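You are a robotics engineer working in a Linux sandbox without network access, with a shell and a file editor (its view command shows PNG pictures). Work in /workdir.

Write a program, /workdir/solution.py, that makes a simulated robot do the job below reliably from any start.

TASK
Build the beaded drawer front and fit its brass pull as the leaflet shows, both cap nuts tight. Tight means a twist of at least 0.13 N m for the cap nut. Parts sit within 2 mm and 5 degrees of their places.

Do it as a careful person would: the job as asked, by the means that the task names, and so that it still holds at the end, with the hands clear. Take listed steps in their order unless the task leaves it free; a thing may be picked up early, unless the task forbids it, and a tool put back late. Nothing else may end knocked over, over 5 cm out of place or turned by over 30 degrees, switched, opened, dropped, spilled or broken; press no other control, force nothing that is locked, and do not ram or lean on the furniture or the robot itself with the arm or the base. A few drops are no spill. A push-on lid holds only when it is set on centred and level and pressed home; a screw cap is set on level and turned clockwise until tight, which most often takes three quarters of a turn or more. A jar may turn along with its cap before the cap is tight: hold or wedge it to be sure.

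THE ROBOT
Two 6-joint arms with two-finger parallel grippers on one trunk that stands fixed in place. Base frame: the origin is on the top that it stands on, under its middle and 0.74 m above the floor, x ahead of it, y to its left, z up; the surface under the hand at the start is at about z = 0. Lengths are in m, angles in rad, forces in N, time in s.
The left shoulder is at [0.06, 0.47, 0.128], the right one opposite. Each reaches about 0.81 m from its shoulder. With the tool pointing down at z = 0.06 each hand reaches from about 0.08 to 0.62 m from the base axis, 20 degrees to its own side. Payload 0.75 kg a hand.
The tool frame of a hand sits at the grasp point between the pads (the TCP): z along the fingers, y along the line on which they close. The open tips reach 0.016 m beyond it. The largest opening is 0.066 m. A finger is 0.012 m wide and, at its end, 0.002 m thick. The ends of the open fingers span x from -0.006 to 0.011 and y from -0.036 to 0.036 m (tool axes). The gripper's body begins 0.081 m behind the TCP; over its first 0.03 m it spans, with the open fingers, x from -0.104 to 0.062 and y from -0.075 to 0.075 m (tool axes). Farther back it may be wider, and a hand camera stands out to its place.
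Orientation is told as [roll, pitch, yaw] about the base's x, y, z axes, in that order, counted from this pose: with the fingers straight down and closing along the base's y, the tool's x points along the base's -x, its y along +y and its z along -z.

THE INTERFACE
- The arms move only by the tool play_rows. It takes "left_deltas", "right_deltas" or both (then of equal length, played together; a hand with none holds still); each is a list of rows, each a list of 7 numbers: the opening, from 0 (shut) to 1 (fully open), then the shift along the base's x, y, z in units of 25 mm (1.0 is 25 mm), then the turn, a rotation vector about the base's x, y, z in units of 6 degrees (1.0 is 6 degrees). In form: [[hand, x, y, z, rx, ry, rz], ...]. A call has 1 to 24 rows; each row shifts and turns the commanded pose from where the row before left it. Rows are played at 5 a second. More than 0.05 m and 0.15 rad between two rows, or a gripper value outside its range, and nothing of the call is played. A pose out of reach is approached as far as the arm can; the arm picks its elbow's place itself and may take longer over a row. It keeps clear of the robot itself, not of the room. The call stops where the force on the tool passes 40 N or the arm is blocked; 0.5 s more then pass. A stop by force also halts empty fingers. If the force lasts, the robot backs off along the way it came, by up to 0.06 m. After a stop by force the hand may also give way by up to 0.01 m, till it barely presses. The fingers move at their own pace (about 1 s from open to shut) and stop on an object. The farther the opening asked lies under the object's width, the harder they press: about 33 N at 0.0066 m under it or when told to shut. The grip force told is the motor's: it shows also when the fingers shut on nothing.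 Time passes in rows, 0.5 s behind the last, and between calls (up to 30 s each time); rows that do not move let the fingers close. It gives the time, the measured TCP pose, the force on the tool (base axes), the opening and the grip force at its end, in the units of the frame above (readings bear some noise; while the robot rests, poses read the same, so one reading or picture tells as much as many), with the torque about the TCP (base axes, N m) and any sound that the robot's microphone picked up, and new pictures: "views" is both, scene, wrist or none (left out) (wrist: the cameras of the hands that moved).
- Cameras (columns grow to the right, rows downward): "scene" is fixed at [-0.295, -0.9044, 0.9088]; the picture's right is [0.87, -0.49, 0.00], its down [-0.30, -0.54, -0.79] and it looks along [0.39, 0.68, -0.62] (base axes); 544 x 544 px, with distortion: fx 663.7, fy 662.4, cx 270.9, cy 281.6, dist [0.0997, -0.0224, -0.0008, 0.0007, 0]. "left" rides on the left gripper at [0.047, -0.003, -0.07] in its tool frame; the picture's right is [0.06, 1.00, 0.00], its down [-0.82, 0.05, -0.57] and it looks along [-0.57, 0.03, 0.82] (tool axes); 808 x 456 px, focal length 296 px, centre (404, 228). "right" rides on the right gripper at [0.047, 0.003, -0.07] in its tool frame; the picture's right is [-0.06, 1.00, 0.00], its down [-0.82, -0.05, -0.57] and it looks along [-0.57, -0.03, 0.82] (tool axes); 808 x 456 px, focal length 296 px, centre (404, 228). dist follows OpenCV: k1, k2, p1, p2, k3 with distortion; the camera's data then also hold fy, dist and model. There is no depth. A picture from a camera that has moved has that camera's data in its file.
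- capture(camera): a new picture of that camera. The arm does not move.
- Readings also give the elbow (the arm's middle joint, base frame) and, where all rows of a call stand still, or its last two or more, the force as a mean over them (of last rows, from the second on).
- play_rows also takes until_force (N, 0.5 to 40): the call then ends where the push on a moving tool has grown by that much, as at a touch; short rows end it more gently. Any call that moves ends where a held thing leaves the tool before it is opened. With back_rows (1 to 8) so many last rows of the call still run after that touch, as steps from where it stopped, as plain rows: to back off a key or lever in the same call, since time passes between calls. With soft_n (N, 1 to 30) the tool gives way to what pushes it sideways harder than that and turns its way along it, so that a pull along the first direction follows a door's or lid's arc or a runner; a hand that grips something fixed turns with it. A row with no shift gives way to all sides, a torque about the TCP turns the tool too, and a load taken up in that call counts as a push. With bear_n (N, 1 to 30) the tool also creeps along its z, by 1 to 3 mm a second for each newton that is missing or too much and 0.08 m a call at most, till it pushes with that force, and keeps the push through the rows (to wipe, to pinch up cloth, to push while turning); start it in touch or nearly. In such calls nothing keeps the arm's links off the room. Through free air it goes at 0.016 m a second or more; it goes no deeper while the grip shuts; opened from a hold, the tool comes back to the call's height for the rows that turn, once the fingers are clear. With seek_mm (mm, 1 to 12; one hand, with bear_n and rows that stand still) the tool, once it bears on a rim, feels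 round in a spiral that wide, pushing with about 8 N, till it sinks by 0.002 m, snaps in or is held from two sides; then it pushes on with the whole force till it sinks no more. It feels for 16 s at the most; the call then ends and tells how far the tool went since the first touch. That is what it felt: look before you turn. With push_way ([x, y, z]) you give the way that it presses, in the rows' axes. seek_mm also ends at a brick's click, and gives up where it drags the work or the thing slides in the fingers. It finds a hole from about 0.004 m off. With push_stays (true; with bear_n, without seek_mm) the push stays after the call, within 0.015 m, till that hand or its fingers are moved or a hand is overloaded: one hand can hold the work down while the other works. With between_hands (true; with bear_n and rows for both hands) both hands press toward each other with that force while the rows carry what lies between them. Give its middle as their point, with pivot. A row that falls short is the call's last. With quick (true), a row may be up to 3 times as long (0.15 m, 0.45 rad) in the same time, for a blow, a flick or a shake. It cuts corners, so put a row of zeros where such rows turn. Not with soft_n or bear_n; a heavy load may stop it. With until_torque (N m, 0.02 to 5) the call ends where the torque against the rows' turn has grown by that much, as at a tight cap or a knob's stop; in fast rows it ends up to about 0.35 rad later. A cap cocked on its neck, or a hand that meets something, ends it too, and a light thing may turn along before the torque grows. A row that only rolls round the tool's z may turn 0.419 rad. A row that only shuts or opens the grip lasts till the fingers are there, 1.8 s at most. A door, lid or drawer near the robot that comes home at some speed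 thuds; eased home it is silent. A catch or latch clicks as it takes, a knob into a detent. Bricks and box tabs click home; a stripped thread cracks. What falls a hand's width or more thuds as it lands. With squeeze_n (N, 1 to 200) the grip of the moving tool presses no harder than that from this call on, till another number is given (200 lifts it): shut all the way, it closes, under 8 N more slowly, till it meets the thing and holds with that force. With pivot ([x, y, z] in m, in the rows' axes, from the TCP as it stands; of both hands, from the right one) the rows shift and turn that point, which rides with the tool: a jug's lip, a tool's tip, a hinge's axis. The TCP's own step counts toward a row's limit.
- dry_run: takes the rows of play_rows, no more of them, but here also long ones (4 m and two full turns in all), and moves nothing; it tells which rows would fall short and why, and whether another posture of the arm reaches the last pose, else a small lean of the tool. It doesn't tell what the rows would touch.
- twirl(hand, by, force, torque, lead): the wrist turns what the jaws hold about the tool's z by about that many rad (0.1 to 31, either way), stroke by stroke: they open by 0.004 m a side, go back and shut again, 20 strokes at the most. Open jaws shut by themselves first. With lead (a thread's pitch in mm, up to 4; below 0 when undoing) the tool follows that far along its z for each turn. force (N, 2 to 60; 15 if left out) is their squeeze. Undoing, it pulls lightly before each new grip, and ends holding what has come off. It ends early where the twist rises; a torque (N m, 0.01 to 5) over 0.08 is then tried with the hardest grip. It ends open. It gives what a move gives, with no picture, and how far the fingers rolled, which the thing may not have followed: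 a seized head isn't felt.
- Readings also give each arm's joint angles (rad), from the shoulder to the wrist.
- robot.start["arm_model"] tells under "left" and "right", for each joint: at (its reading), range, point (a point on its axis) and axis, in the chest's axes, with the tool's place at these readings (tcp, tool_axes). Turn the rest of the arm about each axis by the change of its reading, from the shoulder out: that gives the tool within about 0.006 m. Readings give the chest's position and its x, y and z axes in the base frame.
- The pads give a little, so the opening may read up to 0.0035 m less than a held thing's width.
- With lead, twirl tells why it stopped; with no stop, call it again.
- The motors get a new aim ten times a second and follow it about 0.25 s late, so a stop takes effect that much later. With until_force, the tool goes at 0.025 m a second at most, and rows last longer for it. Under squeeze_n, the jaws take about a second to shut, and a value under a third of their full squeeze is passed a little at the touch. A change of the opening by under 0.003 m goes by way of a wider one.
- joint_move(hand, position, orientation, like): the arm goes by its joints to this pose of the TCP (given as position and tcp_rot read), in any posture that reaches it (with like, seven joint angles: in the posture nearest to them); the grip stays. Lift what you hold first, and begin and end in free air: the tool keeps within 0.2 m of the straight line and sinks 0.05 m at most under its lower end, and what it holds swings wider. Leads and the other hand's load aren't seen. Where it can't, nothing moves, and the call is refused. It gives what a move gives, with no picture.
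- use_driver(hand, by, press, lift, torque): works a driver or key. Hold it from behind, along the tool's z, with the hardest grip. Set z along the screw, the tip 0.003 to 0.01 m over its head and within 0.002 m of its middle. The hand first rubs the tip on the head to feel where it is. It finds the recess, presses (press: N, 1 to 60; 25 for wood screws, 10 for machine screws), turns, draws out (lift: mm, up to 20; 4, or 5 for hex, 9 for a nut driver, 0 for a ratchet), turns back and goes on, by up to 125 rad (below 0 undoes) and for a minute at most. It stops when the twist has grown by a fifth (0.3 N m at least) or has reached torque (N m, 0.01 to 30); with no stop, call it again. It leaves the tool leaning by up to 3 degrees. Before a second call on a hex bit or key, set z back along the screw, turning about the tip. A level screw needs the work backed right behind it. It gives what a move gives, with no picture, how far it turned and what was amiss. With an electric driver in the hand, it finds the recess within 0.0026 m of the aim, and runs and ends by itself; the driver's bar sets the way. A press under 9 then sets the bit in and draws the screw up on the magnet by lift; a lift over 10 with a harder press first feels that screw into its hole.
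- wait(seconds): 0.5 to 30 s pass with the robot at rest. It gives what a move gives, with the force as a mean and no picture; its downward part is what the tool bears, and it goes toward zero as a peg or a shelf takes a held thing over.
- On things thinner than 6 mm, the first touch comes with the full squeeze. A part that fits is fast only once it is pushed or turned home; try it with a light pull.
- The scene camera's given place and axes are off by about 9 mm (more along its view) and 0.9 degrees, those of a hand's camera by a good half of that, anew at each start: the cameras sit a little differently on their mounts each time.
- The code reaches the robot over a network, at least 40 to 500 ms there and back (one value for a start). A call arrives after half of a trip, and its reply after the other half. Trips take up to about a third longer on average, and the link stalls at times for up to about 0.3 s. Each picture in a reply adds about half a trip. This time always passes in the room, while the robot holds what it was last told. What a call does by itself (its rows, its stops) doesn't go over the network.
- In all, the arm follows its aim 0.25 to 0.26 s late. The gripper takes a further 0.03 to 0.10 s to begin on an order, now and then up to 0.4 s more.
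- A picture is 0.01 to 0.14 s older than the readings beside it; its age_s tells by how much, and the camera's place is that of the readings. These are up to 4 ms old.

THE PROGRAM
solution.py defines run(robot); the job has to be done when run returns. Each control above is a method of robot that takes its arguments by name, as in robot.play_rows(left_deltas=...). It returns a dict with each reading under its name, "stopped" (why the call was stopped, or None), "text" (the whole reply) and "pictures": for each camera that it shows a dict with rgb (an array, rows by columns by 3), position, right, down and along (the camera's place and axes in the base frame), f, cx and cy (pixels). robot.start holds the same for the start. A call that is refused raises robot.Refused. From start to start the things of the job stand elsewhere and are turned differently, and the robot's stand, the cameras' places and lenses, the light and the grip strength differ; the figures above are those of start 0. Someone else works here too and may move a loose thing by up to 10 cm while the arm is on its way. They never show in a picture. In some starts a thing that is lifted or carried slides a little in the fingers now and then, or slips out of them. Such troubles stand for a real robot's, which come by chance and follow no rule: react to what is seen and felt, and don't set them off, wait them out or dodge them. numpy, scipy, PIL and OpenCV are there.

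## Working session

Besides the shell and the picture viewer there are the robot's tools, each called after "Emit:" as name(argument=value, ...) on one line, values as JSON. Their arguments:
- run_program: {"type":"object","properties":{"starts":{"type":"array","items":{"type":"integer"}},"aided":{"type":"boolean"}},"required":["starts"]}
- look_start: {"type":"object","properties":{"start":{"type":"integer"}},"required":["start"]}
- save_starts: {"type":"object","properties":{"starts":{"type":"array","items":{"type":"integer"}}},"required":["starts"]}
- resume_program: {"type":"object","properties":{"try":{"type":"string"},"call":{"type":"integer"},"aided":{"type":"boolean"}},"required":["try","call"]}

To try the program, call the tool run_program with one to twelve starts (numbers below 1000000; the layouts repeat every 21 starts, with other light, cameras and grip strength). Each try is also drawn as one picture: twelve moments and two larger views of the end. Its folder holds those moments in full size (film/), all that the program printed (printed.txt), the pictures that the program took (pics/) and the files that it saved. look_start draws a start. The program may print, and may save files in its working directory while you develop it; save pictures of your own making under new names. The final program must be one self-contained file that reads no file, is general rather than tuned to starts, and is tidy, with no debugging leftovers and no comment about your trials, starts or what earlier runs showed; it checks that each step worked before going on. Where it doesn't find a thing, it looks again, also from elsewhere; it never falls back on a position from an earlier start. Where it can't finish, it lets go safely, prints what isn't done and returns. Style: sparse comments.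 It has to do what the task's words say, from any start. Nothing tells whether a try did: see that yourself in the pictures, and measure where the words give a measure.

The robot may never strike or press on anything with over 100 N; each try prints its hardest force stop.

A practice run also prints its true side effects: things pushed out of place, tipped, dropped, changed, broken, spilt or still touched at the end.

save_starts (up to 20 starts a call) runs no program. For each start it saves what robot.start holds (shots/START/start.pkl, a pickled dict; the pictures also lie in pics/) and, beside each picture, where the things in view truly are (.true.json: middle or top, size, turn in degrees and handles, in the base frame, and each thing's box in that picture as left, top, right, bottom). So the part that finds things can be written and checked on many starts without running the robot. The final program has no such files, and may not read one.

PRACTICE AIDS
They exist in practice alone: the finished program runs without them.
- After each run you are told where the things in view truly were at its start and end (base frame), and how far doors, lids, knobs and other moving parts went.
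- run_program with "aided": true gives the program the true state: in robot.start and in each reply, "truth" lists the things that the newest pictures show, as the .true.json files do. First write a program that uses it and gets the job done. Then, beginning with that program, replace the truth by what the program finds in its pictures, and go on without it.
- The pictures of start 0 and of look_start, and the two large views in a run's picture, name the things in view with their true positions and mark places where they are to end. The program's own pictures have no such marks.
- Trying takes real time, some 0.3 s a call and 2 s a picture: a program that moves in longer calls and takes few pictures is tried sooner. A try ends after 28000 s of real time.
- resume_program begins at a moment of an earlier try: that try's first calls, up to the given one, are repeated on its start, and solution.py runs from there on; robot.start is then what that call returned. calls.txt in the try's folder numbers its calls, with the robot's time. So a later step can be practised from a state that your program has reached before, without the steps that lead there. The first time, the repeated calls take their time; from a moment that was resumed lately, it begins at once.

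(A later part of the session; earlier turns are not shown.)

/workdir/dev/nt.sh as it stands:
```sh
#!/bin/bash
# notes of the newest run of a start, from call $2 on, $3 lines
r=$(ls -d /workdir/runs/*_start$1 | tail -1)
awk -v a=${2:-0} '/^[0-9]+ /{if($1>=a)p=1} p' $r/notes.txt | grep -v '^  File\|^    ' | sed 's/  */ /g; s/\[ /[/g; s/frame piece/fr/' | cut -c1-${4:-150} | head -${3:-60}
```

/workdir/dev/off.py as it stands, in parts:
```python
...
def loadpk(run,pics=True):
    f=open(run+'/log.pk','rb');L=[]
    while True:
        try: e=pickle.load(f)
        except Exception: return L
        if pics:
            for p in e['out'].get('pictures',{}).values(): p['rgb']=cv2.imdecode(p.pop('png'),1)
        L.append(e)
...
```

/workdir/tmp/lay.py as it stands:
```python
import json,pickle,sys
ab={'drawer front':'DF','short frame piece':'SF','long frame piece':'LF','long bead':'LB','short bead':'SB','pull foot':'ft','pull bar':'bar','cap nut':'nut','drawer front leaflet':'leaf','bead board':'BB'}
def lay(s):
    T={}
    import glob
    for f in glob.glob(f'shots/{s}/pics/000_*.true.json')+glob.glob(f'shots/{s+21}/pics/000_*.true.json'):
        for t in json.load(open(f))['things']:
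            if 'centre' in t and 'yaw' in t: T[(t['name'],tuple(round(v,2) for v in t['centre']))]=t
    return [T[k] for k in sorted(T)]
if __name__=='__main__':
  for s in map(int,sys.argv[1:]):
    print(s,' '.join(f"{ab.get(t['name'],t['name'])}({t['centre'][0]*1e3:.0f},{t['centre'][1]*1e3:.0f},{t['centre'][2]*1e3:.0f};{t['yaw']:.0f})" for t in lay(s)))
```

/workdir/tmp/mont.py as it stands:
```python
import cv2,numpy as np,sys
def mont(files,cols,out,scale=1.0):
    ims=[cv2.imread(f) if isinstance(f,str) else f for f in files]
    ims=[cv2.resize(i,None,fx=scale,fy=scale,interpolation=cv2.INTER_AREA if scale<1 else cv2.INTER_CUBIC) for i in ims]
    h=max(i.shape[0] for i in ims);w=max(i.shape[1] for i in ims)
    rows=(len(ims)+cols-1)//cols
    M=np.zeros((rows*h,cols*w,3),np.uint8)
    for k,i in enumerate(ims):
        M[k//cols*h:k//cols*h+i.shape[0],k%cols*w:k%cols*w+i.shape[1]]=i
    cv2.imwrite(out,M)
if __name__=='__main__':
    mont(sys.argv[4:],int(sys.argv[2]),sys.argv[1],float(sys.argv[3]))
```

Emit:
run_program(starts=[219,220,221,222,223,224,225,227,228,229,232,238])

```text
start 219: the program ran to its end; ended at 2017 s after 762 calls; force stops 0; side effects: none; picture: runs/032_start219/film.png
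truly, at the start (base frame, m): drawer front middle [0.33, 0.145, 0.031], turned -90.0 degrees; short frame piece middle [0.246, 0.446, 0.013], turned -91.0 degrees; long frame piece middle [0.386, 0.443, 0.013], turned -91.0 degrees; long bead middle [0.468, -0.155, 0.017], turned -90.0 degrees; short bead middle [0.388, -0.095, 0.017], turned -90.0 degrees; pull foot middle [0.202, -0.047, 0.01], turned 89.0 degrees; short frame piece middle [0.316, 0.444, 0.013], turned -91.0 degrees; long frame piece middle [0.456, 0.441, 0.013], turned -91.0 degrees; long bead middle [0.428, -0.155, 0.017], turned -90.0 degrees; short bead middle [0.388, -0.215, 0.017], turned -90.0 degrees; pull foot middle [0.093, -0.108, 0.01], turned -170.0 degrees; pull bar middle [0.33, -0.155, 0.017], turned -90.0 degrees; cap nut middle [0.262, -0.183, 0.013], turned -90.0 degrees; cap nut middle [0.262, -0.243, 0.013], turned -90.0 degrees; bead board middle [0.36, -0.155, 0.007], turned -90.0 degrees; frame board middle [0.351, 0.443, 0.005], turned -91.0 degrees
truly, at the end (base frame, m): drawer front middle [0.33, 0.155, 0.031], turned -91.0 degrees; short frame piece middle [0.329, 0.025, 0.019], turned 179.0 degrees; long frame piece middle [0.26, 0.156, 0.019], turned -91.0 degrees; long bead middle [0.376, 0.155, 0.023], turned -91.0 degrees; short bead middle [0.327, 0.051, 0.023], turned 179.0 degrees; pull foot middle [0.33, 0.204, 0.036], turned -91.0 degrees; short frame piece middle [0.332, 0.286, 0.019], turned -1.0 degrees; long frame piece middle [0.4, 0.155, 0.019], turned -91.0 degrees; long bead middle [0.285, 0.155, 0.023], turned -91.0 degrees; short bead middle [0.332, 0.261, 0.023], turned 179.0 degrees; pull foot middle [0.329, 0.107, 0.036], turned -91.0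 degrees; pull bar middle [0.331, 0.156, 0.05], turned 89.0 degrees; cap nut middle [0.331, 0.203, 0.061], turned -144.0 degrees; cap nut middle [0.33, 0.107, 0.061], turned -80.0 degrees; blue pyjama top middle [0.324, -0.4, 0.029]; frame board middle [0.351, 0.443, 0.005], turned -91.0 degrees
Trying again: the long bead does not sit right.
Trying again: the short bead does not go in.
Trying again: the short bead does not go in.
Trying again: the short bead does not go in.
Cap nut: the wrist holds 0.26 N m at rest.
Cap nut: the wrist holds 0.15 N m at rest.
Done.

start 220: the program did not end by itself; ended at 93 s after 27 calls; force stops 0; side effects: none; picture: runs/032_start220/film.png
truly, at the start (base frame, m): drawer front middle [0.28, 0.095, 0.031], turned -90.0 degrees; short frame piece middle [0.062, 0.258, 0.007], turned 113.0 degrees; long frame piece middle [0.347, 0.399, 0.013], turned -90.0 degrees; long bead middle [0.418, -0.205, 0.017], turned -90.0 degrees; short bead middle [0.338, -0.145, 0.017], turned -90.0 degrees; pull foot middle [0.415, -0.051, 0.01], turned 122.0 degrees; short frame piece middle [0.277, 0.399, 0.013], turned -90.0 degrees; long frame piece middle [0.417, 0.399, 0.013], turned -90.0 degrees; long bead middle [0.378, -0.205, 0.017], turned -90.0 degrees; short bead middle [0.338, -0.265, 0.017], turned -90.0 degrees; pull foot middle [0.3, -0.308, 0.016], turned 19.0 degrees; pull bar middle [0.28, -0.205, 0.017], turned -90.0 degrees; cap nut middle [0.194, -0.237, 0.013], turned 13.0 degrees; cap nut middle [0.211, -0.284, 0.013], turned 32.0 degrees; bead board middle [0.31, -0.205, 0.007], turned -90.0 degrees; drawer front leaflet middle [0.575, 0.098, 0.133], turned -89.0 degrees
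truly, at the end (base frame, m): drawer front middle [0.28, 0.095, 0.031], turned -90.0 degrees; short frame piece middle [0.062, 0.258, 0.007], turned 113.0 degrees; long frame piece middle [0.347, 0.399, 0.013], turned -90.0 degrees; long bead middle [0.418, -0.205, 0.017], turned -90.0 degrees; short bead middle [0.338, -0.145, 0.017], turned -90.0 degrees; pull foot middle [0.415, -0.051, 0.01], turned 122.0 degrees; short frame piece middle [0.277, 0.399, 0.013], turned -90.0 degrees; long frame piece middle [0.417, 0.399, 0.013], turned -90.0 degrees; long bead middle [0.378, -0.205, 0.017], turned -90.0 degrees; short bead middle [0.338, -0.265, 0.017], turned -90.0 degrees; pull foot middle [0.3, -0.308, 0.016], turned 19.0 degrees; pull bar middle [0.28, -0.205, 0.017], turned -90.0 degrees; cap nut middle [0.194, -0.237, 0.013], turned 13.0 degrees; cap nut middle [0.211, -0.284, 0.013], turned 32.0 degrees; frame board middle [0.312, 0.399, 0.005], turned -90.0 degrees; blue pyjama top middle [0.274, -0.45, 0.029]

start 221: the program ran to its end; ended at 1297 s after 466 calls; force stops 0; side effects: none; picture: runs/032_start221/film.png
truly, at the start (base frame, m): drawer front middle [0.324, 0.016, 0.031], turned -3.0 degrees; short frame piece middle [0.141, 0.291, 0.007], turned -91.0 degrees; long frame piece middle [0.395, 0.295, 0.013], turned -90.0 degrees; long bead middle [0.474, -0.301, 0.017], turned -90.0 degrees; short bead middle [0.393, -0.241, 0.017], turned -90.0 degrees; pull foot middle [0.134, -0.088, 0.01], turned -27.0 degrees; short frame piece middle [0.325, 0.295, 0.013], turned -90.0 degrees; long frame piece middle [0.465, 0.295, 0.013], turned -90.0 degrees; long bead middle [0.434, -0.301, 0.017], turned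 -90.0 degrees; short bead middle [0.394, -0.361, 0.017], turned -90.0 degrees; pull foot middle [0.364, -0.395, 0.016], turned 20.0 degrees; pull bar middle [0.336, -0.301, 0.017], turned -90.0 degrees; cap nut middle [0.268, -0.329, 0.013], turned -90.0 degrees; cap nut middle [0.268, -0.389, 0.013], turned -90.0 degrees; bead board middle [0.366, -0.301, 0.007], turned -90.0 degrees; frame board middle [0.36, 0.295, 0.005], turned -90.0 degrees
truly, at the end (base frame, m): drawer front middle [0.314, 0.0, 0.031], turned -5.0 degrees; short frame piece middle [0.443, -0.012, 0.019], turned 85.0 degrees; long frame piece middle [0.307, -0.07, 0.019], turned 175.0 degrees; long bead middle [0.31, -0.045, 0.023], turned 175.0 degrees; short bead middle [0.209, 0.009, 0.023], turned -95.0 degrees; pull foot middle [0.267, 0.005, 0.036], turned 85.0 degrees; short frame piece middle [0.184, 0.012, 0.019], turned -95.0 degrees; long frame piece middle [0.32, 0.07, 0.019], turned 175.0 degrees; long bead middle [0.318, 0.045, 0.023], turned -5.0 degrees; short bead middle [0.419, -0.009, 0.023], turned 85.0 degrees; pull foot middle [0.362, -0.005, 0.036], turned -5.0 degrees; pull bar middle [0.314, 0.001, 0.05], turned -5.0 degrees; cap nut middle [0.266, 0.004, 0.061], turned -49.0 degrees; cap nut middle [0.362, -0.004, 0.061], turned 9.0 degrees; blue pyjama top middle [0.324, -0.55, 0.029]; fingertip towel middle [0.28, 0.56, 0.023]
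Cap nut: the wrist holds 0.19 N m at rest.
Cap nut: the wrist holds 0.25 N m at rest.
Done.

start 222: the program ran to its end; ended at 1481 s after 582 calls; force stops 0; side effects: none; picture: runs/032_start222/film.png
truly, at the start (base frame, m): drawer front middle [0.346, 0.093, 0.031], turned -91.0 degrees; short frame piece middle [0.285, 0.383, 0.013], turned 102.0 degrees; long frame piece middle [0.395, 0.395, 0.013], turned -90.0 degrees; long bead middle [0.468, -0.205, 0.017], turned -90.0 degrees; short bead middle [0.388, -0.145, 0.017], turned -90.0 degrees; pull foot middle [0.218, 0.041, 0.01], turned 156.0 degrees; short frame piece middle [0.575, 0.407, 0.007], turned -120.0 degrees; long frame piece middle [0.465, 0.395, 0.013], turned -90.0 degrees; long bead middle [0.428, -0.205, 0.017], turned -90.0 degrees; short bead middle [0.388, -0.265, 0.017], turned -90.0 degrees; pull bar middle [0.33, -0.205, 0.017], turned -90.0 degrees; cap nut middle [0.262, -0.233, 0.013], turned -90.0 degrees; cap nut middle [0.246, -0.29, 0.013], turned 165.0 degrees; bead board middle [0.36, -0.205, 0.007], turned -90.0 degrees; drawer front leaflet middle [0.657, 0.065, 0.133], turned -93.0 degrees; frame board middle [0.36, 0.395, 0.005], turned -90.0 degrees
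truly, at the end (base frame, m): drawer front middle [0.341, 0.092, 0.031], turned -92.0 degrees; short frame piece middle [0.336, -0.037, 0.019], turned -2.0 degrees; long frame piece middle [0.411, 0.09, 0.019], turned 88.0 degrees; long bead middle [0.386, 0.091, 0.023], turned -92.0 degrees; short bead middle [0.338, -0.012, 0.023], turned -2.0 degrees; pull foot middle [0.342, 0.141, 0.036], turned 178.0 degrees; short frame piece middle [0.345, 0.222, 0.019], turned -2.0 degrees; long frame piece middle [0.271, 0.095, 0.019], turned -92.0 degrees; long bead middle [0.295, 0.093, 0.023], turned 88.0 degrees; short bead middle [0.343, 0.198, 0.023], turned -2.0 degrees; pull foot middle [0.339, 0.044, 0.036], turned -92.0 degrees; pull bar middle [0.341, 0.093, 0.05], turned 88.0 degrees; cap nut middle [0.339, 0.044, 0.061], turned 63.0 degrees; cap nut middle [0.342, 0.14, 0.061], turned 177.0 degrees; blue pyjama top middle [0.324, -0.45, 0.029]; frame board middle [0.36, 0.395, 0.005], turned -90.0 degrees
Cap nut: the wrist holds 0.22 N m at rest.
Trying again: stopped in row 18 (left hand): the held thing left the tool; the commanded pose is now the measured one.
Cap nut: the wrist holds 0.30 N m at rest.
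Done.

start 223: the program ran to its end; ended at 1301 s after 474 calls; force stops 0; side effects: none; picture: runs/032_start223/film.png
truly, at the start (base frame, m): drawer front middle [0.31, 0.06, 0.031], turned 13.0 degrees; short frame piece middle [0.247, 0.345, 0.013], turned -86.0 degrees; long frame piece middle [0.387, 0.354, 0.013], turned -86.0 degrees; long bead middle [0.461, -0.273, 0.017], turned -91.0 degrees; short bead middle [0.382, -0.212, 0.017], turned -91.0 degrees; short frame piece middle [0.317, 0.349, 0.013], turned -86.0 degrees; long frame piece middle [0.457, 0.359, 0.013], turned -86.0 degrees; long bead middle [0.421, -0.272, 0.017], turned -91.0 degrees; short bead middle [0.379, -0.332, 0.017], turned -91.0 degrees; pull foot middle [0.152, -0.087, 0.01], turned 36.0 degrees; pull bar middle [0.323, -0.27, 0.017], turned -91.0 degrees; cap nut middle [0.254, -0.297, 0.013], turned -91.0 degrees; cap nut middle [0.253, -0.357, 0.013], turned -91.0 degrees; bead board middle [0.353, -0.271, 0.007], turned -91.0 degrees; drawer front leaflet middle [0.62, -0.051, 0.133], turned -87.0 degrees; blue pyjama top middle [0.324, -0.5, 0.029]
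truly, at the end (base frame, m): drawer front middle [0.304, 0.057, 0.031], turned 18.0 degrees; short frame piece middle [0.428, 0.096, 0.019], turned 108.0 degrees; long frame piece middle [0.325, -0.01, 0.019], turned -162.0 degrees; long bead middle [0.319, 0.014, 0.023], turned 18.0 degrees; short bead middle [0.204, 0.024, 0.023], turned -72.0 degrees; pull foot middle [0.259, 0.042, 0.036], turned 17.0 degrees; short frame piece middle [0.18, 0.017, 0.019], turned -72.0 degrees; long frame piece middle [0.282, 0.124, 0.019], turned 18.0 degrees; long bead middle [0.291, 0.1, 0.023], turned 18.0 degrees; short bead middle [0.404, 0.089, 0.023], turned 107.0 degrees; pull foot middle [0.35, 0.072, 0.036], turned 18.0 degrees; pull bar middle [0.303, 0.057, 0.05], turned 18.0 degrees; cap nut middle [0.258, 0.043, 0.061], turned -52.0 degrees; cap nut middle [0.35, 0.072, 0.061], turned -85.0 degrees; blue pyjama top middle [0.324, -0.5, 0.029]; fingertip towel middle [0.28, 0.61, 0.023]
Cap nut: the wrist holds 0.13 N m at rest.
Cap nut: the wrist holds 0.14 N m at rest.
Done.

start 224: the program ran to its end; ended at 1686 s after 532 calls; force stops 0; side effects: none; picture: runs/032_start224/film.png
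truly, at the start (base frame, m): drawer front middle [0.294, 0.091, 0.031], turned -87.0 degrees; short frame piece middle [0.117, 0.183, 0.007], turned 120.0 degrees; long frame piece middle [0.346, 0.409, 0.013], turned -90.0 degrees; long bead middle [0.418, -0.205, 0.017], turned -90.0 degrees; short bead middle [0.338, -0.145, 0.017], turned -90.0 degrees; pull foot middle [0.151, -0.176, 0.01], turned 149.0 degrees; short frame piece middle [0.214, 0.416, 0.013], turned 82.0 degrees; long frame piece middle [0.416, 0.409, 0.013], turned -90.0 degrees; long bead middle [0.378, -0.205, 0.017], turned -90.0 degrees; short bead middle [0.338, -0.265, 0.017], turned -90.0 degrees; pull foot middle [0.537, -0.198, 0.01], turned 30.0 degrees; pull bar middle [0.28, -0.205, 0.017], turned -90.0 degrees; cap nut middle [0.212, -0.233, 0.013], turned -90.0 degrees; cap nut middle [0.212, -0.293, 0.013], turned -90.0 degrees; bead board middle [0.31, -0.205, 0.007], turned -90.0 degrees; drawer front leaflet middle [0.569, 0.144, 0.133], turned -89.0 degrees
truly, at the end (base frame, m): drawer front middle [0.294, 0.091, 0.031], turned -87.0 degrees; short frame piece middle [0.287, 0.221, 0.019], turned -177.0 degrees; long frame piece middle [0.343, 0.409, 0.013], turned -90.0 degrees; long bead middle [0.418, -0.205, 0.017], turned -90.0 degrees; short bead middle [0.338, -0.145, 0.017], turned -90.0 degrees; pull foot middle [0.151, -0.176, 0.01], turned 149.0 degrees; short frame piece middle [0.202, 0.438, 0.013], turned 93.0 degrees; long frame piece middle [0.413, 0.409, 0.013], turned -90.0 degrees; long bead middle [0.378, -0.205, 0.017], turned -90.0 degrees; short bead middle [0.338, -0.265, 0.017], turned -90.0 degrees; pull foot middle [0.537, -0.198,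 0.01], turned 30.0 degrees; pull bar middle [0.28, -0.205, 0.017], turned -90.0 degrees; cap nut middle [0.212, -0.233, 0.013], turned -90.0 degrees; cap nut middle [0.212, -0.293, 0.013], turned -90.0 degrees; frame board middle [0.308, 0.409, 0.005], turned -90.0 degrees; blue pyjama top middle [0.274, -0.45, 0.029]
Trying again: the grip missed the short frame piece.
Trying again: the grip missed the short frame piece.
Trying again: the grip missed the short frame piece.
Trying again: the grip missed the short frame piece.
Trying again: the grip missed the short frame piece.
Trying again: it found no way there; nothing moved.
Trying again: the grip missed the short frame piece.
Trying again: the grip missed the short frame piece.
Trying again: it found no way there; nothing moved.
Trying again: the grip missed the short frame piece.
Trying again: the grip missed the short frame piece.
Trying again: the grip missed the short frame piece.
Trying again: the grip missed the short frame piece.
Trying again: the grip missed the short frame piece.
Trying again: it found no way there; nothing moved.
Not done: 1 x short frame piece not fitted; 2 x long frame piece not fitted; 2 x long bead not fitted; 2 x short bead not fitted; 2 x foot not fitted; 1 x pull bar not fitted; 2 x cap nut not fitted.

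start 225: the program ran to its end; ended at 1419 s after 550 calls; force stops 0; side effects: none; picture: runs/032_start225/film.png
truly, at the start (base frame, m): drawer front middle [0.291, 0.133, 0.031], turned -162.0 degrees; short frame piece middle [0.237, 0.446, 0.013], turned -87.0 degrees; long frame piece middle [0.376, 0.454, 0.013], turned -87.0 degrees; long bead middle [0.466, -0.169, 0.017], turned -92.0 degrees; short bead middle [0.389, -0.106, 0.017], turned -92.0 degrees; pull foot middle [0.106, -0.091, 0.01], turned -121.0 degrees; short frame piece middle [0.307, 0.45, 0.013], turned -87.0 degrees; long frame piece middle [0.446, 0.458, 0.013], turned -87.0 degrees; long bead middle [0.426, -0.167, 0.017], turned -92.0 degrees; short bead middle [0.384, -0.226, 0.017], turned -92.0 degrees; pull foot middle [0.139, -0.161, 0.01], turned 178.0 degrees; pull bar middle [0.328, -0.163, 0.017], turned -92.0 degrees; cap nut middle [0.259, -0.188, 0.013], turned -92.0 degrees; cap nut middle [0.257, -0.248, 0.013], turned -92.0 degrees; bead board middle [0.358, -0.164, 0.007], turned -92.0 degrees; drawer front leaflet middle [0.644, 0.211, 0.133], turned -96.0 degrees
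truly, at the end (base frame, m): drawer front middle [0.289, 0.151, 0.031], turned -162.0 degrees; short frame piece middle [0.166, 0.11, 0.019], turned -72.0 degrees; long frame piece middle [0.267, 0.217, 0.019], turned 18.0 degrees; long bead middle [0.304, 0.109, 0.023], turned -162.0 degrees; short bead middle [0.389, 0.185, 0.023], turned 108.0 degrees; short frame piece middle [0.413, 0.191, 0.019], turned -72.0 degrees; long frame piece middle [0.311, 0.084, 0.019], turned -162.0 degrees; long bead middle [0.275, 0.194, 0.023], turned 18.0 degrees; short bead middle [0.189, 0.119, 0.023], turned 108.0 degrees; pull bar middle [0.29, 0.151, 0.05], turned 18.0 degrees; cap nut middle [0.335, 0.166, 0.061], turned -120.0 degrees; cap nut middle [0.244, 0.136, 0.061], turned -124.0 degrees; blue pyjama top middle [0.324, -0.4, 0.029]; frame board middle [0.342, 0.452, 0.005], turned -87.0 degrees; fingertip towel middle [0.28, 0.71, 0.023]; fingertip towel middle [0.454, 0.679, 0.019]
Cap nut: the wrist holds 0.19 N m at rest.
Cap nut: the wrist holds 0.14 N m at rest.
Done.

start 227: the program ran to its end; ended at 1219 s after 482 calls; force stops 0; side effects: none; picture: runs/032_start227/film.png
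truly, at the start (base frame, m): drawer front middle [0.28, 0.095, 0.031], turned -90.0 degrees; short frame piece middle [0.05, 0.25, 0.007], turned 146.0 degrees; long frame piece middle [0.349, 0.398, 0.013], turned -90.0 degrees; long bead middle [0.418, -0.205, 0.017], turned -90.0 degrees; short bead middle [0.338, -0.145, 0.017], turned -90.0 degrees; pull foot middle [0.079, -0.176, 0.01], turned 120.0 degrees; short frame piece middle [0.279, 0.398, 0.013], turned -90.0 degrees; long frame piece middle [0.419, 0.398, 0.013], turned -90.0 degrees; long bead middle [0.378, -0.205, 0.017], turned -90.0 degrees; short bead middle [0.338, -0.265, 0.017], turned -90.0 degrees; pull foot middle [0.519, -0.203, 0.01], turned -110.0 degrees; pull bar middle [0.28, -0.205, 0.017], turned -90.0 degrees; cap nut middle [0.212, -0.233, 0.013], turned -90.0 degrees; cap nut middle [0.212, -0.293, 0.013], turned -90.0 degrees; bead board middle [0.31, -0.205, 0.007], turned -90.0 degrees; drawer front leaflet middle [0.586, 0.05, 0.133], turned -88.0 degrees
truly, at the end (base frame, m): drawer front middle [0.282, 0.104, 0.031], turned -92.0 degrees; short frame piece middle [0.286, 0.234, 0.019], turned 178.0 degrees; long frame piece middle [0.212, 0.106, 0.019], turned -92.0 degrees; long bead middle [0.237, 0.105, 0.023], turned 89.0 degrees; short bead middle [0.284, 0.209, 0.023], turned 179.0 degrees; pull foot middle [0.284, 0.152, 0.036], turned -2.0 degrees; short frame piece middle [0.278, -0.026, 0.019], turned 178.0 degrees; long frame piece middle [0.352, 0.101, 0.019], turned -92.0 degrees; long bead middle [0.328, 0.101, 0.023], turned 88.0 degrees; short bead middle [0.28, -0.001, 0.023], turned -2.0 degrees; pull foot middle [0.281, 0.055, 0.036], turned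 -91.0 degrees; pull bar middle [0.282, 0.104, 0.05], turned 88.0 degrees; cap nut middle [0.281, 0.056, 0.061], turned 0.0 degrees; cap nut middle [0.284, 0.152, 0.061], turned 120.0 degrees; blue pyjama top middle [0.274, -0.45, 0.029]; frame board middle [0.314, 0.398, 0.005], turned -90.0 degrees
Cap nut: the wrist holds 0.21 N m at rest.
Cap nut: the wrist holds 0.20 N m at rest.
Done.

start 228: the program ran to its end; ended at 1554 s after 599 calls; force stops 0; side effects: none; picture: runs/032_start228/film.png
truly, at the start (base frame, m): drawer front middle [0.338, 0.166, 0.031], turned 21.0 degrees; short frame piece middle [0.255, 0.445, 0.013], turned -90.0 degrees; long frame piece middle [0.395, 0.445, 0.013], turned -90.0 degrees; long bead middle [0.468, -0.155, 0.017], turned -90.0 degrees; short bead middle [0.375, -0.076, 0.017], turned -67.0 degrees; pull foot middle [0.364, -0.006, 0.01], turned 48.0 degrees; short frame piece middle [0.325, 0.445, 0.013], turned -90.0 degrees; long frame piece middle [0.465, 0.445, 0.013], turned -90.0 degrees; long bead middle [0.428, -0.155, 0.017], turned -90.0 degrees; short bead middle [0.388, -0.215, 0.017], turned -90.0 degrees; pull foot middle [0.54, -0.091, 0.01], turned -95.0 degrees; pull bar middle [0.33, -0.155, 0.017], turned -90.0 degrees; cap nut middle [0.251, -0.182, 0.013], turned 92.0 degrees; cap nut middle [0.262, -0.243, 0.013], turned -90.0 degrees; bead board middle [0.36, -0.155, 0.007], turned -90.0 degrees; blue pyjama top middle [0.324, -0.4, 0.029]
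truly, at the end (base frame, m): drawer front middle [0.336, 0.164, 0.031], turned 21.0 degrees; short frame piece middle [0.214, 0.117, 0.019], turned -69.0 degrees; long frame piece middle [0.31, 0.229, 0.019], turned 21.0 degrees; long bead middle [0.351, 0.121, 0.023], turned -159.0 degrees; short bead middle [0.435, 0.2, 0.023], turned -69.0 degrees; pull foot middle [0.381, 0.181, 0.036], turned -69.0 degrees; short frame piece middle [0.457, 0.211, 0.019], turned -69.0 degrees; long frame piece middle [0.361, 0.098, 0.019], turned -159.0 degrees; long bead middle [0.32, 0.206, 0.023], turned -159.0 degrees; short bead middle [0.237, 0.127, 0.023], turned 111.0 degrees; pull foot middle [0.291, 0.147, 0.036], turned 21.0 degrees; pull bar middle [0.336, 0.164, 0.05], turned -159.0 degrees; cap nut middle [0.381, 0.181, 0.061], turned 80.0 degrees; cap nut middle [0.291, 0.147, 0.061], turned -120.0 degrees; blue pyjama top middle [0.324, -0.4, 0.029]; frame board middle [0.36, 0.445, 0.005], turned -90.0 degrees
Trying again: stopped in row 1 (left hand): the held thing left the tool; the commanded pose is now the measured one.
Trying again: the long bead does not sit right.
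Cap nut: the wrist holds 0.24 N m at rest.
Cap nut: the wrist holds 0.21 N m at rest.
Done.

start 229: the program ran to its end; ended at 1497 s after 515 calls; force stops 0; side effects: none; picture: runs/032_start229/film.png
truly, at the start (base frame, m): drawer front middle [0.33, -0.055, 0.031], turned -90.0 degrees; short frame piece middle [0.142, 0.303, 0.007], turned 109.0 degrees; long frame piece middle [0.395, 0.245, 0.013], turned -90.0 degrees; long bead middle [0.468, -0.355, 0.017], turned -90.0 degrees; short bead middle [0.388, -0.295, 0.017], turned -90.0 degrees; pull foot middle [0.182, -0.183, 0.01], turned 105.0 degrees; short frame piece middle [0.325, 0.245, 0.013], turned -90.0 degrees; long frame piece middle [0.465, 0.245, 0.013], turned -90.0 degrees; long bead middle [0.428, -0.355, 0.017], turned -90.0 degrees; short bead middle [0.388, -0.415, 0.017], turned -90.0 degrees; pull bar middle [0.33, -0.355, 0.017], turned -90.0 degrees; cap nut middle [0.262, -0.383, 0.013], turned -90.0 degrees; cap nut middle [0.262, -0.443, 0.013], turned -90.0 degrees; fingertip towel middle [0.454, 0.479, 0.019]; fingertip towel middle [0.28, 0.51, 0.023]; bead board middle [0.36, -0.355, 0.007], turned -90.0 degrees
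truly, at the end (base frame, m): drawer front middle [0.318, -0.062, 0.031], turned -91.0 degrees; short frame piece middle [0.316, -0.192, 0.019], turned 179.0 degrees; long frame piece middle [0.388, -0.063, 0.019], turned 89.0 degrees; long bead middle [0.273, -0.062, 0.023], turned -91.0 degrees; short bead middle [0.315, -0.167, 0.023], turned 179.0 degrees; pull foot middle [0.317, -0.11, 0.036], turned 179.0 degrees; short frame piece middle [0.32, 0.068, 0.019], turned 179.0 degrees; long frame piece middle [0.248, -0.061, 0.019], turned 89.0 degrees; long bead middle [0.363, -0.064, 0.023], turned -91.0 degrees; short bead middle [0.321, 0.043, 0.023], turned -1.0 degrees; pull foot middle [0.319, -0.014, 0.036], turned 89.0 degrees; pull bar middle [0.318, -0.062, 0.05], turned -91.0 degrees; cap nut middle [0.319, -0.014, 0.061], turned 13.0 degrees; fingertip towel middle [0.28, 0.51, 0.023]; blue pyjama top middle [0.324, -0.6, 0.029]; bead board middle [0.36, -0.355, 0.007], turned -90.0 degrees
Trying again: stopped in row 1 (right hand): the held thing left the tool; the commanded pose is now the measured one.
Cap nut: the wrist holds 0.15 N m at rest.
Cap nut: the wrist holds 0.17 N m at rest.
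Done.

start 232: the program ran to its end; ended at 1809 s after 778 calls; force stops 0; side effects: none; picture: runs/032_start232/film.png
truly, at the start (base frame, m): drawer front middle [0.347, -0.041, 0.031], turned -178.0 degrees; short frame piece middle [0.251, 0.258, 0.013], turned -88.0 degrees; long frame piece middle [0.391, 0.263, 0.013], turned -88.0 degrees; long bead middle [0.454, -0.374, 0.017], turned -93.0 degrees; short bead middle [0.378, -0.309, 0.017], turned -93.0 degrees; pull foot middle [0.253, -0.173, 0.01], turned -52.0 degrees; long frame piece middle [0.461, 0.266, 0.013], turned -88.0 degrees; long bead middle [0.414, -0.371, 0.017], turned -93.0 degrees; short bead middle [0.37, -0.429, 0.017], turned -93.0 degrees; pull foot middle [0.448, -0.192, 0.01], turned -72.0 degrees; pull bar middle [0.316, -0.366, 0.017], turned -93.0 degrees; cap nut middle [0.26, -0.405, 0.013], turned -117.0 degrees; cap nut middle [0.243, -0.449, 0.013], turned -93.0 degrees; bead board middle [0.346, -0.367, 0.007], turned -93.0 degrees; blue pyjama top middle [0.324, -0.6, 0.029]; frame board middle [0.356, 0.262, 0.005], turned -88.0 degrees
truly, at the end (base frame, m): drawer front middle [0.339, -0.056, 0.031], turned -179.0 degrees; short frame piece middle [0.209, -0.059, 0.019], turned -89.0 degrees; long frame piece middle [0.34, -0.126, 0.019], turned 1.0 degrees; long bead middle [0.341, -0.101, 0.023], turned 1.0 degrees; short bead middle [0.444, -0.053, 0.023], turned 91.0 degrees; pull foot middle [0.387, -0.055, 0.036], turned -179.0 degrees; short frame piece middle [0.469, -0.053, 0.019], turned 91.0 degrees; long frame piece middle [0.337, 0.014, 0.019], turned -179.0 degrees; long bead middle [0.338, -0.011, 0.023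], turned 1.0 degrees; short bead middle [0.234, -0.06, 0.023], turned -89.0 degrees; pull foot middle [0.291, -0.057, 0.036], turned -179.0 degrees; pull bar middle [0.339, -0.056, 0.05], turned 1.0 degrees; cap nut middle [0.291, -0.057, 0.061], turned -113.0 degrees; cap nut middle [0.387, -0.055, 0.061], turned -75.0 degrees; fingertip towel middle [0.28, 0.51, 0.023]; blue pyjama top middle [0.324, -0.6, 0.029]
Trying again: the long frame piece does not go in.
Trying again: the long frame piece does not go in.
Trying again: the long frame piece does not go in.
Trying again: the long frame piece does not go in.
Trying again: the long frame piece does not come to rest.
Cap nut: the wrist holds 0.18 N m at rest.
Cap nut: the wrist holds 0.21 N m at rest.
Done.

start 238: the program did not end by itself; ended at 94 s after 27 calls; force stops 0; side effects: none; picture: runs/032_start238/film.png
truly, at the start (base frame, m): drawer front middle [0.33, 0.095, 0.031], turned -90.0 degrees; short frame piece middle [0.243, 0.414, 0.013], turned -93.0 degrees; long frame piece middle [0.383, 0.406, 0.013], turned -93.0 degrees; long bead middle [0.468, -0.206, 0.017], turned -88.0 degrees; short bead middle [0.386, -0.149, 0.017], turned -88.0 degrees; pull foot middle [0.464, 0.108, 0.01], turned -174.0 degrees; short frame piece middle [0.313, 0.41, 0.013], turned -93.0 degrees; long frame piece middle [0.453, 0.402, 0.013], turned -93.0 degrees; long bead middle [0.428, -0.208, 0.017], turned -88.0 degrees; short bead middle [0.391, -0.269, 0.017], turned -88.0 degrees; pull foot middle [0.185, 0.12, 0.01], turned 60.0 degrees; pull bar middle [0.331, -0.212, 0.017], turned -88.0 degrees; cap nut middle [0.264, -0.242, 0.013], turned -88.0 degrees; cap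 nut middle [0.254, -0.3, 0.013], turned 47.0 degrees; bead board middle [0.361, -0.21, 0.007], turned -88.0 degrees; drawer front leaflet middle [0.627, 0.117, 0.133], turned -92.0 degrees
truly, at the end (base frame, m): drawer front middle [0.33, 0.095, 0.031], turned -90.0 degrees; short frame piece middle [0.243, 0.414, 0.013], turned -93.0 degrees; long frame piece middle [0.383, 0.406, 0.013], turned -93.0 degrees; long bead middle [0.468, -0.206, 0.017], turned -88.0 degrees; short bead middle [0.386, -0.149, 0.017], turned -88.0 degrees; pull foot middle [0.464, 0.108, 0.01], turned -174.0 degrees; short frame piece middle [0.313, 0.41, 0.013], turned -93.0 degrees; long frame piece middle [0.453, 0.402, 0.013], turned -93.0 degrees; long bead middle [0.428, -0.208, 0.017], turned -88.0 degrees; short bead middle [0.391, -0.269, 0.017], turned -88.0 degrees; pull foot middle [0.185, 0.12, 0.01], turned 60.0 degrees; pull bar middle [0.331, -0.212, 0.017], turned -88.0 degrees; cap nut middle [0.264, -0.242, 0.013], turned -88.0 degrees; cap nut middle [0.254, -0.3, 0.013], turned 47.0 degrees; blue pyjama top middle [0.324, -0.45, 0.029]; frame board middle [0.348, 0.408, 0.005], turned -93.0 degrees
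```

```bash
cd /workdir; python dev/sm.py 032; for s in 220 238; do ls -la runs/032_start$s | head -20; cat runs/032_start$s/printed.txt | tail; cat runs/032_start$s/notes.txt | cut -c1-200 | tail -5; done; free -m; cat /sys/fs/cgroup/memory.max /sys/fs/cgroup/memory.peak /sys/fs/cgroup/memory.events 2>/dev/null; dmesg 2>/dev/null | tail -5
```

```text
S219  27:SFL 48:SFL 72:LFL 94:LFL 118:LBR[140 LB does not sit right] 149:LBLa 175:LBR 199:SBR+++[257 SB does not go in]++++[308 SB does not go in]>{e0 0.99} 341:SBL{round False 47.8} 363:SBR+++[420 SB does not go in]+ 444:ftL{survey} 492:ftL 516:barR+ 552:nutR> 572:nutL(9 [19. 20. 26.] F 28) 647:nutR> 664:nutL(11 [12.5 14.5 12.5  7.5 15. ] F 29) | 760 t 2006 cpu 168
S220  | 0 t 0 cpu 3
S221  27:SFL 47:SFL+ 81:LFL 103:LFL+ 140:LBR 165:LBR+ 202:SBR 221:SBR 246:ftR 263:ftR 284:barR 303:nutR(9 [19. 16. 18.] F 30) 373:nutR(9 [11. 25. 25.] F 30) | 464 t 1285 cpu 114
S222  27:SFL 53:SFL 74:LFL 96:LFL+++ 154:LBRaaa 186:LBRaaa 219:SBR 238:SBR> 251:SBL 275:ftL 296:ftL 317:barR+ 350:nutR> 369:nutL(9 [15. 22. 17.] F 33) 443:nutR> 462:nutL[476 held thing left tool]{e0 0.80} 497:nutL(9 [17. 22. 30.] F 33) | 580 t 1471 cpu 152
S223  27:SFL 49:SFL 72:LFL 92:LFL+ 122:LBR 144:LBR 165:SBR 181:SBR 201:ftL 224:ftR 245:barR 265:nutR(11 [ 8. 12.  9.  9. 13.] F 27) 357:nutR> 375:nutL(11 [ 8.5 11.5  9.5 13.5 13.5] F 27) | 472 t 1289 cpu 113
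S224  27:SFL 45:SFL[55 grip missed SF]{e0 0.85} 78:SFL[87 grip missed SF]{e0 0.82} 109:SFL[119 grip missed SF]{e0 0.88} 141:SFL[151 grip missed SF]{e0 0.90} 174:SFL[188 grip missed SF][192 it found no way there; nothing m]{e0 0.71} 217:SFL[253 grip missed SF]{e0 0.70} 278:SFL[295 grip missed SF][299 it found no way there; nothing m]{e0 0.70} 323:SFL[354 grip missed SF]{e0 0.86} 375:SFL[396 grip missed SF]{e0 0.86} 416:SFL[435 grip missed SF]{e0 0.87} 455:SFL[474 grip missed SF]{e0 0.87} 494:SFL[514 grip missed SF][518 it found no way there; nothing m] | 527 t 1679 cpu 130
S225  27:SFL 46:SFL 65:LFL 91:LFL 115:LBRa 144:LBR> 168:LBLa 198:SBR 220:SBL 247:ftL 270:ftR 296:barL 323:nutR> 342:nutL(9 [15. 19. 15.] F 25) 428:nutR> 448:nutL(11 [14. 11.  7. 13. 11.] F 25) | 548 t 1408 cpu 129
S227  27:SFL 48:SFL 69:LFL 86:LFL 106:LBR 132:LBR 157:SBR 179:SBL 204:ftR 227:ftR 245:barR+ 277:nutR(10 [ 6.5 13.5 19.5 13.5 20.5] F 29) 368:nutR> 386:nutL(10 [11. 11. 18. 20.] F 29) | 480 t 1207 cpu 113
S228  27:SFL 45:SFL 61:LFL[70 held thing left tool]{e0 0.89} 92:LFL 113:LFL 133:LBRaaa[171 LB does not sit right] 180:LBLa 210:LBR> 234:LBL 258:SBR 281:SBL 306:ftL 332:ftR 357:barL 385:nutR> 405:nutL(9 [ 7. 24. 23.] F 28) 486:nutR> 507:nutL(10 [ 8.5  9.5 20.5 10.5 20.5] F 28) | 597 t 1544 cpu 132
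S229  27:SFL 47:SFL> 68:SFR 90:LFL 109:LFL 133:LBR 159:LBR 180:SBR 202:SBR 227:ftR[233 held thing left tool]{e0 0.97} 255:ftR 276:ftR 299:barR 317:nutR(11 [ 7. 11.  8.  8. 15.] F 21) 411:nutR(11 [17.5 11.5 15.5 13.5 12.5] F 21) | 513 t 1485 cpu 125
S232  27:SFL 52:SFL 73:LFL+++[121 LF does not go in]++++[170 LF does not go in]>{e0 0.79} 198:LFL+++[242 LF does not go in]++++[287 LF does not go in]>[303 LF does not come to rest]>{e0 0.78} 330:LFL++ 368:LFR+ 404:LBRa 432:LBR 455:SBR 479:SBR 501:ftR 526:ftR 548:barR 573:nutR++(9 [15. 18. 15.] F 33) 682:nutR(9 [19. 21. 16.] F 33) | 776 t 1798 cpu 144
S238  | 0 t 0 cpu 2
total 12188
drwxr-xr-x  5 agent agent     4096 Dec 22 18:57 .
drwxr-xr-x 86 agent agent     4096 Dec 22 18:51 ..
-rw-r--r--  1 agent agent      530 Jan  1  1970 calls.txt
drwxr-xr-x  2 agent agent     4096 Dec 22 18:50 ck
drwxr-xr-x  2 agent agent     4096 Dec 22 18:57 film
-rw-r--r--  1 agent agent  1352901 Jan  1  1970 film.png
-rw-r--r--  1 agent agent    20343 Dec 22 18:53 fits.pk
-rw-r--r--  1 agent agent 10966907 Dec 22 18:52 log.pk
-rw-r--r--  1 agent agent       19 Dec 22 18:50 notes.txt
drwxr-xr-x  2 agent agent     4096 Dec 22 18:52 pics
-rw-r--r--  1 agent agent        0 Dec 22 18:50 printed.txt
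-rw-r--r--  1 agent agent   105580 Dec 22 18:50 solution.py

0 t 0 cpu 3 -----
total 12048
drwxr-xr-x  5 agent agent     4096 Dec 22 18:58 .
drwxr-xr-x 86 agent agent     4096 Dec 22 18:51 ..
-rw-r--r--  1 agent agent      530 Jan  1  1970 calls.txt
drwxr-xr-x  2 agent agent     4096 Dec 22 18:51 ck
drwxr-xr-x  2 agent agent     4096 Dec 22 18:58 film
-rw-r--r--  1 agent agent  1260799 Jan  1  1970 film.png
-rw-r--r--  1 agent agent    21614 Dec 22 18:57 fits.pk
-rw-r--r--  1 agent agent 10913923 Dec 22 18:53 log.pk
-rw-r--r--  1 agent agent       19 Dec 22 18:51 notes.txt
drwxr-xr-x  2 agent agent     4096 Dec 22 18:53 pics
-rw-r--r--  1 agent agent        0 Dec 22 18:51 printed.txt
-rw-r--r--  1 agent agent   105580 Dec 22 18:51 solution.py

0 t 0 cpu 2 -----
               total        used        free      shared  buff/cache   available
Mem:            3984         362        2953          13         899        3622
Swap:              0           0           0
```

```bash
cd /workdir; dev/nt.sh 224 27 40 200; cat dev/show.py; python - <<'E'
exec(open('/workdir/dev/off.py').read())
L=loadpk('runs/032_start224',False)
for e in L[45:58]:
    o=e['out']; k=e['kw']; r=k.get('left_deltas')
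    print(e['n'],e['name'],len(r) if r else '', 'g%.2f'%r[-1][0] if r else '',np.array(o['left_position'])*1e3,np.degrees(o['left_tcp_rot']),'w%.1f'%(o['left_grip_width']*1e3),np.array(o['left_ft_force']),np.round(o['left_joint angles'],2).tolist(),list(o['pictures']))
E
```

```text
27 t 91 cpu 67 -----
27 pick short fr left cost 0.2 [126.2 180.6 1.5] tilt 0 x 0 
 grasp [1.4 -0. 0.5 -1.1 7.1 0.2]
34 put True [295.6 217.8 12.2] w 39.0
 look 0.77 0.95 [-1.9 0.1 4.1]
 look 1.00 0.78 [-1.9 0.1 4. ]
 look 0.99 0.71 [-1.9 0.1 3.9]
 hover [1. -0.6 0.6 -2. -4.6 -2. ] sd [0.4 0.2 0.4 6.9 2.8 2. ]
 first [0.7 -0. -2.8 6.6 1.8 -0.8]
 push [0.9 0.2 -0.4 -2.6 -1.9 -0.8] 3
 placed True [0.4 -0.2 -1.6 4.2 -4.9 0.3] 0.3 2.1
45 t 136 cpu 69 -----
45 pick short fr left cost 0.9 [223.4 415.8 5.8] tilt -10 x 0 
55 TROUBLE the grip missed the short fr 
64 t 173 cpu 69 -----
 examine short fr 0 0.85 [223.4 413.2 6.5] lean 1
78 pick short fr left cost 0.9 [223.4 413.2 6.5] tilt -10 x 0 
87 TROUBLE the grip missed the short fr 
94 t 264 cpu 73 -----
 examine short fr 0 0.82 [223.8 413.1 6.5] lean 3
109 pick short fr left cost 0.9 [223.8 413.1 6.5] tilt -10 x 0 
119 TROUBLE the grip missed the short fr 
126 t 362 cpu 78 -----
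 examine short fr 0 0.88 [223.4 413.1 6.6] lean 0
141 pick short fr left cost 0.9 [223.4 413.1 6.6] tilt -10 x 0 
151 TROUBLE the grip missed the short fr 
158 t 464 cpu 83 -----
 examine short fr 0 0.90 [223.2 413.2 6.8] lean 1
174 pick short fr left cost 0.9 [223.2 413.2 6.8] tilt -10 x 0 
188 TROUBLE the grip missed the short fr 
192 TROUBLE it found no way there; nothing moved 
201 t 576 cpu 88 -----
 examine short fr 0 0.71 [205. 415.9 6.6] lean 0
217 pick short fr left cost 2.9 [205. 415.9 6.6] tilt -10 x 27 
253 TROUBLE the grip missed the short fr 
262 t 799 cpu 93 -----
 examine short fr 0 0.70 [204.9 416.1 6.7] lean 0
278 pick short fr left cost 2.9 [204.9 416.1 6.7] tilt -10 x 27 
295 TROUBLE the grip missed the short fr 
299 TROUBLE it found no way there; nothing moved 
exec(open('/workdir/dev/off.py').read())
run=getrun(sys.argv[1]); L=loadpk(run,False); F=loadfits(run)
opt=dict(a.split('=') for a in sys.argv[2:] if '=' in a); want=[]
for a in sys.argv[2:]:
    if '=' not in a: want+=list(range(int(a.split('-')[0]),int(a.split('-')[-1])+1))
ims=[]; sc=float(opt.get('s',.6)); x0,x1,y0,y1=map(int,opt.get('c','0,808,0,456').split(','))
for n in sorted({f['n'] for f in F}&set(want)):
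    fs=[f for f in F if f['n']==n]; v=viewof(L,fs[0]); z=max(1,sc); img=cv2.resize(v.rgb[...,::-1],None,fx=z,fy=z,interpolation=cv2.INTER_CUBIC); txt=str(n)
    for f in fs:
        if 'raw' not in opt: overlay(v,v.rgb,[(mkshape(f['shape']),f['T']@expand(f['step']))],[(mkshape(s),U) for s,U in f['scene']],z,(0,255,0) if f['good'] else (0,0,255),img)
        txt+=' %s %.0f/%.2f'%(''.join(w[0] for w in f['kind'].split()),f['seen'],f['support'])
    img=img[int(y0*z):int(y1*z),int(x0*z):int(x1*z)].copy()
    cv2.putText(img,txt,(5,img.shape[0]-8),0,.8,(255,255,0),2); ims.append(img)
mont(ims,min(len(ims),int(opt.get('n',3))),'/workdir/tmp/a.png',min(1,sc))
45 play_rows 6 g1.00 [296.2 226.5 106.7] [ 2.8 -0.2 -1.1] w66.1 [ 0.  -0.3 -5.7] [0.82, 0.04, 0.0, 1.94, -0.04, 1.19, 0.82] ['left']
46 play_rows 24 g1.00 [237.  376.  108.9] [  3.5  10.3 -78.3] w66.1 [ 5.8 -5.5 -0.3] [0.65, -0.38, 0.0, 2.38, -0.17, 1.25, -0.66] []
47 play_rows 10 g1.00 [219.7 420.9 110.2] [  -1.4   13.  -101.2] w66.1 [ 3.5 -4.6  0.4] [0.54, -0.51, 0.0, 2.47, -0.21, 1.29, -1.15] ['left']
48 play_rows 8 g0.83 [218.3 417.8  52.6] [  -2.2   13.5 -102.3] w55.2 [2.9 0.1 2.3] [0.57, -0.37, 0.0, 2.6, -0.24, 1.05, -1.08] ['left']
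49 play_rows 6 g0.83 [219.  417.9  42.5] [  -1.9   13.4 -102.4] w54.5 [ 2.7 -2.3  6.1] [0.56, -0.34, 0.0, 2.62, -0.25, 1.0, -1.07] []
50 play_rows 5 g0.83 [218.4 419.5  44.2] [  -2.2   13.8 -102.4] w54.5 [ 3.8 -0.7  9. ] [0.56, -0.35, 0.0, 2.61, -0.25, 1.01, -1.07] []
51 play_rows 6 g0.83 [217.7 421.2  46.3] [  -2.8   14.3 -102.4] w54.5 [ 3.4 -0.8  6.4] [0.56, -0.35, 0.0, 2.61, -0.26, 1.03, -1.07] []
52 play_rows 7 g0.83 [215.1 424.3  52.6] [  -3.9   15.2 -102.2] w54.5 [2.7 0.  5.6] [0.56, -0.36, 0.0, 2.6, -0.26, 1.08, -1.07] []
53 play_rows 9 g0.83 [213.7 426.9  57.4] [  -4.6   15.9 -102. ] w54.8 [3.  0.1 5.6] [0.56, -0.37, 0.0, 2.59, -0.26, 1.12, -1.07] []
54 play_rows 2 g0.00 [205.8 436.8  82.6] [  -8.2   18.7 -101.6] w0.0 [-0.8 -1.1 -3.9] [0.56, -0.41, 0.0, 2.53, -0.26, 1.28, -1.08] []
55 play_rows 2 g0.83 [198.4 446.4 108.1] [ -11.9   21.6 -101.5] w55.2 [-2.  -0.7 -6.9] [0.56, -0.44, 0.0, 2.48, -0.27, 1.44, -1.1] []
56 play_rows 2 g0.83 [193.7 454.1 132.5] [ -15.4   24.7 -101.4] w55.2 [-0.7 -1.1 -5.5] [0.56, -0.45, 0.0, 2.42, -0.29, 1.59, -1.1] []
57 play_rows 2 g0.96 [190.2 460.7 157.9] [ -18.7   27.7 -101.6] w63.4 [-2.4  1.2 -3.7] [0.55, -0.45, 0.0, 2.36, -0.31, 1.72, -1.11] []
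```

```bash
cd /workdir; python - <<'E'
exec(open('/workdir/dev/off.py').read())
L=loadpk('runs/032_start224',False)
for n in (48,49,50):
    print(n,L[n]['out']['text'][:420].replace('\n',' | ')); print(np.array(L[n]['kw']['left_deltas'])[:,1:].sum(0)*[25,25,25,6,6,6])
import re,collections
C=collections.Counter()
for r in glob.glob('runs/03[02]*'):
    for e in loadpk(r,False)[1:]:
        t=e['out']['text']; t=t[:t.find('\nt:')] if '\nt:' in t else t[:150]
        C[re.sub(r'-?[\d.]+','#',t)[:260]]+=1
for k,v in C.most_common(14): print(v,repr(k))
E
python dev/show.py 224 47 48 s=.8 n=2
```

```text
48 t: 147.8 | left_position: [0.2183, 0.4178, 0.0526] | left_tcp_rot: [-0.038, 0.236, -1.786] | left_ft_force: [2.9, 0.1, 2.3] | left_ft_torque: [0.04, 0.09, -0.06] | left_grip_width: 0.0552 | left_grasp_force: 0.1 | left_joint angles: [0.569, -0.37, 0.0, 2.595, -0.241, 1.049, -1.079] | left_elbow: [0.0143, 0.5027, 0.4279] | left hand out of reach, approached as far as the arm can: row 7 (row 7: the arm would meet the robot's body; short
[ -3.2  -4.3 -62.3   0.6   1.   -0.7]
49 t: 149.7 | left_position: [0.219, 0.4179, 0.0425] | left_tcp_rot: [-0.033, 0.234, -1.787] | left_ft_force: [2.7, -2.3, 6.1] | left_ft_torque: [0.1, 0.31, -0.06] | left_grip_width: 0.0545 | left_grasp_force: 0.0 | left_joint angles: [0.565, -0.342, 0.0, 2.616, -0.25, 0.995, -1.068] | left_elbow: [0.0217, 0.4968, 0.4298] | left hand out of reach, approached as far as the arm can: row 4 (row 4: the arm would meet the robot's body; short 
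[ -0.6   2.2 -22.4  -0.1   0.1   0.4]
50 t: 152.1 | left_position: [0.2184, 0.4195, 0.0442] | left_tcp_rot: [-0.039, 0.241, -1.787] | left_ft_force: [3.8, -0.7, 9.0] | left_ft_torque: [0.11, 0.47, -0.04] | left_grip_width: 0.0545 | left_grasp_force: 0.0 | left_joint angles: [0.565, -0.347, 0.0, 2.613, -0.253, 1.012, -1.07] | left_elbow: [0.0207, 0.4957, 0.431] | right_position: [0.2779, -0.4742, 0.2656] | right_tcp_rot: [-0.044, 0.014, -0.098] | right_ft_force: [0.9, 0.0, 0.5] | r
[-1.5 -0.1 -1.4  0.2  0.2 -0.3]
5379 't: #\nleft_position: [#, #, #]\nleft_tcp_rot: [#, #, #]\nleft_ft_force: [#, #, #]\nleft_ft_torque: [#, #, #'
1454 't: #\nleft_position: [#, #, #]\nleft_tcp_rot: [#, #, #]\nleft_ft_force: [#, #, #]\nleft_ft_torque: [#, #, '
821 't: #\nleft_position: [#, #, #]\nleft_tcp_rot: [#, #, #]\nleft_ft_force: [#, #, #]\nleft_ft_torque: [#, #,'
787 't: #\nleft_position: [#, #, #]\nleft_tcp_rot: [#, #, #]\nleft_ft_force: [#, #, #]\nleft_ft_torque: [#, #, -'
410 't: #\nleft_position: [#, #, #]\nleft_tcp_rot: [#, #, #]\nleft_ft_force: [#, #, #]\nleft_ft_torque: [#, #'
328 't: #\nleft_position: [#, #, #]\nleft_tcp_rot: [#, #, #]\nleft_ft_force: [#, #, #]\nleft_ft_torque: [#, #, #]'
131 't: #\nleft_position: [#, #, #]\nleft_tcp_rot: [#, #, #]\nleft_ft_force: [#, #, #]\nleft_ft_torque: [#, #, #]\n'
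72 't: #\nleft_position: [#, #, #]\nleft_tcp_rot: [#, #, #]\nleft_ft_force: [#, #, #]\nleft_mean force: [#, #, #'
58 't: #\nleft_position: [#, #, #]\nleft_tcp_rot: [#, #, #]\nleft_ft_force: [#, #, #]\nleft_ft_torque: [#, #, #]\nl'
38 't: #\nleft_position: [#, #, #]\nleft_tcp_rot: [#, #, #]\nleft_ft_force: [#, #, #]\nleft_mean force: [#, #, '
23 't: #\nleft_position: [#, #, #]\nleft_tcp_rot: [#, #, #]\nleft_ft_force: [#, #, #]\nleft_mean force: [#, #, -'
22 't: #\nleft_position: [#, #, #]\nleft_tcp_rot: [#, #, #]\nleft_ft_force: [#, #, #]\nleft_mean force: [#, #,'
20 't: #\nleft_position: [#, #, #]\nleft_tcp_rot: [#, #, #]\nleft_ft_force: [#, #, #]\nleft_ft_torque: [#, #, #]\nle'
20 't: #\nleft_position: [#, #, #]\nleft_tcp_rot: [#, #, #]\nleft_ft_force: [#, #, #]\nleft_mean force: [#, #'
```

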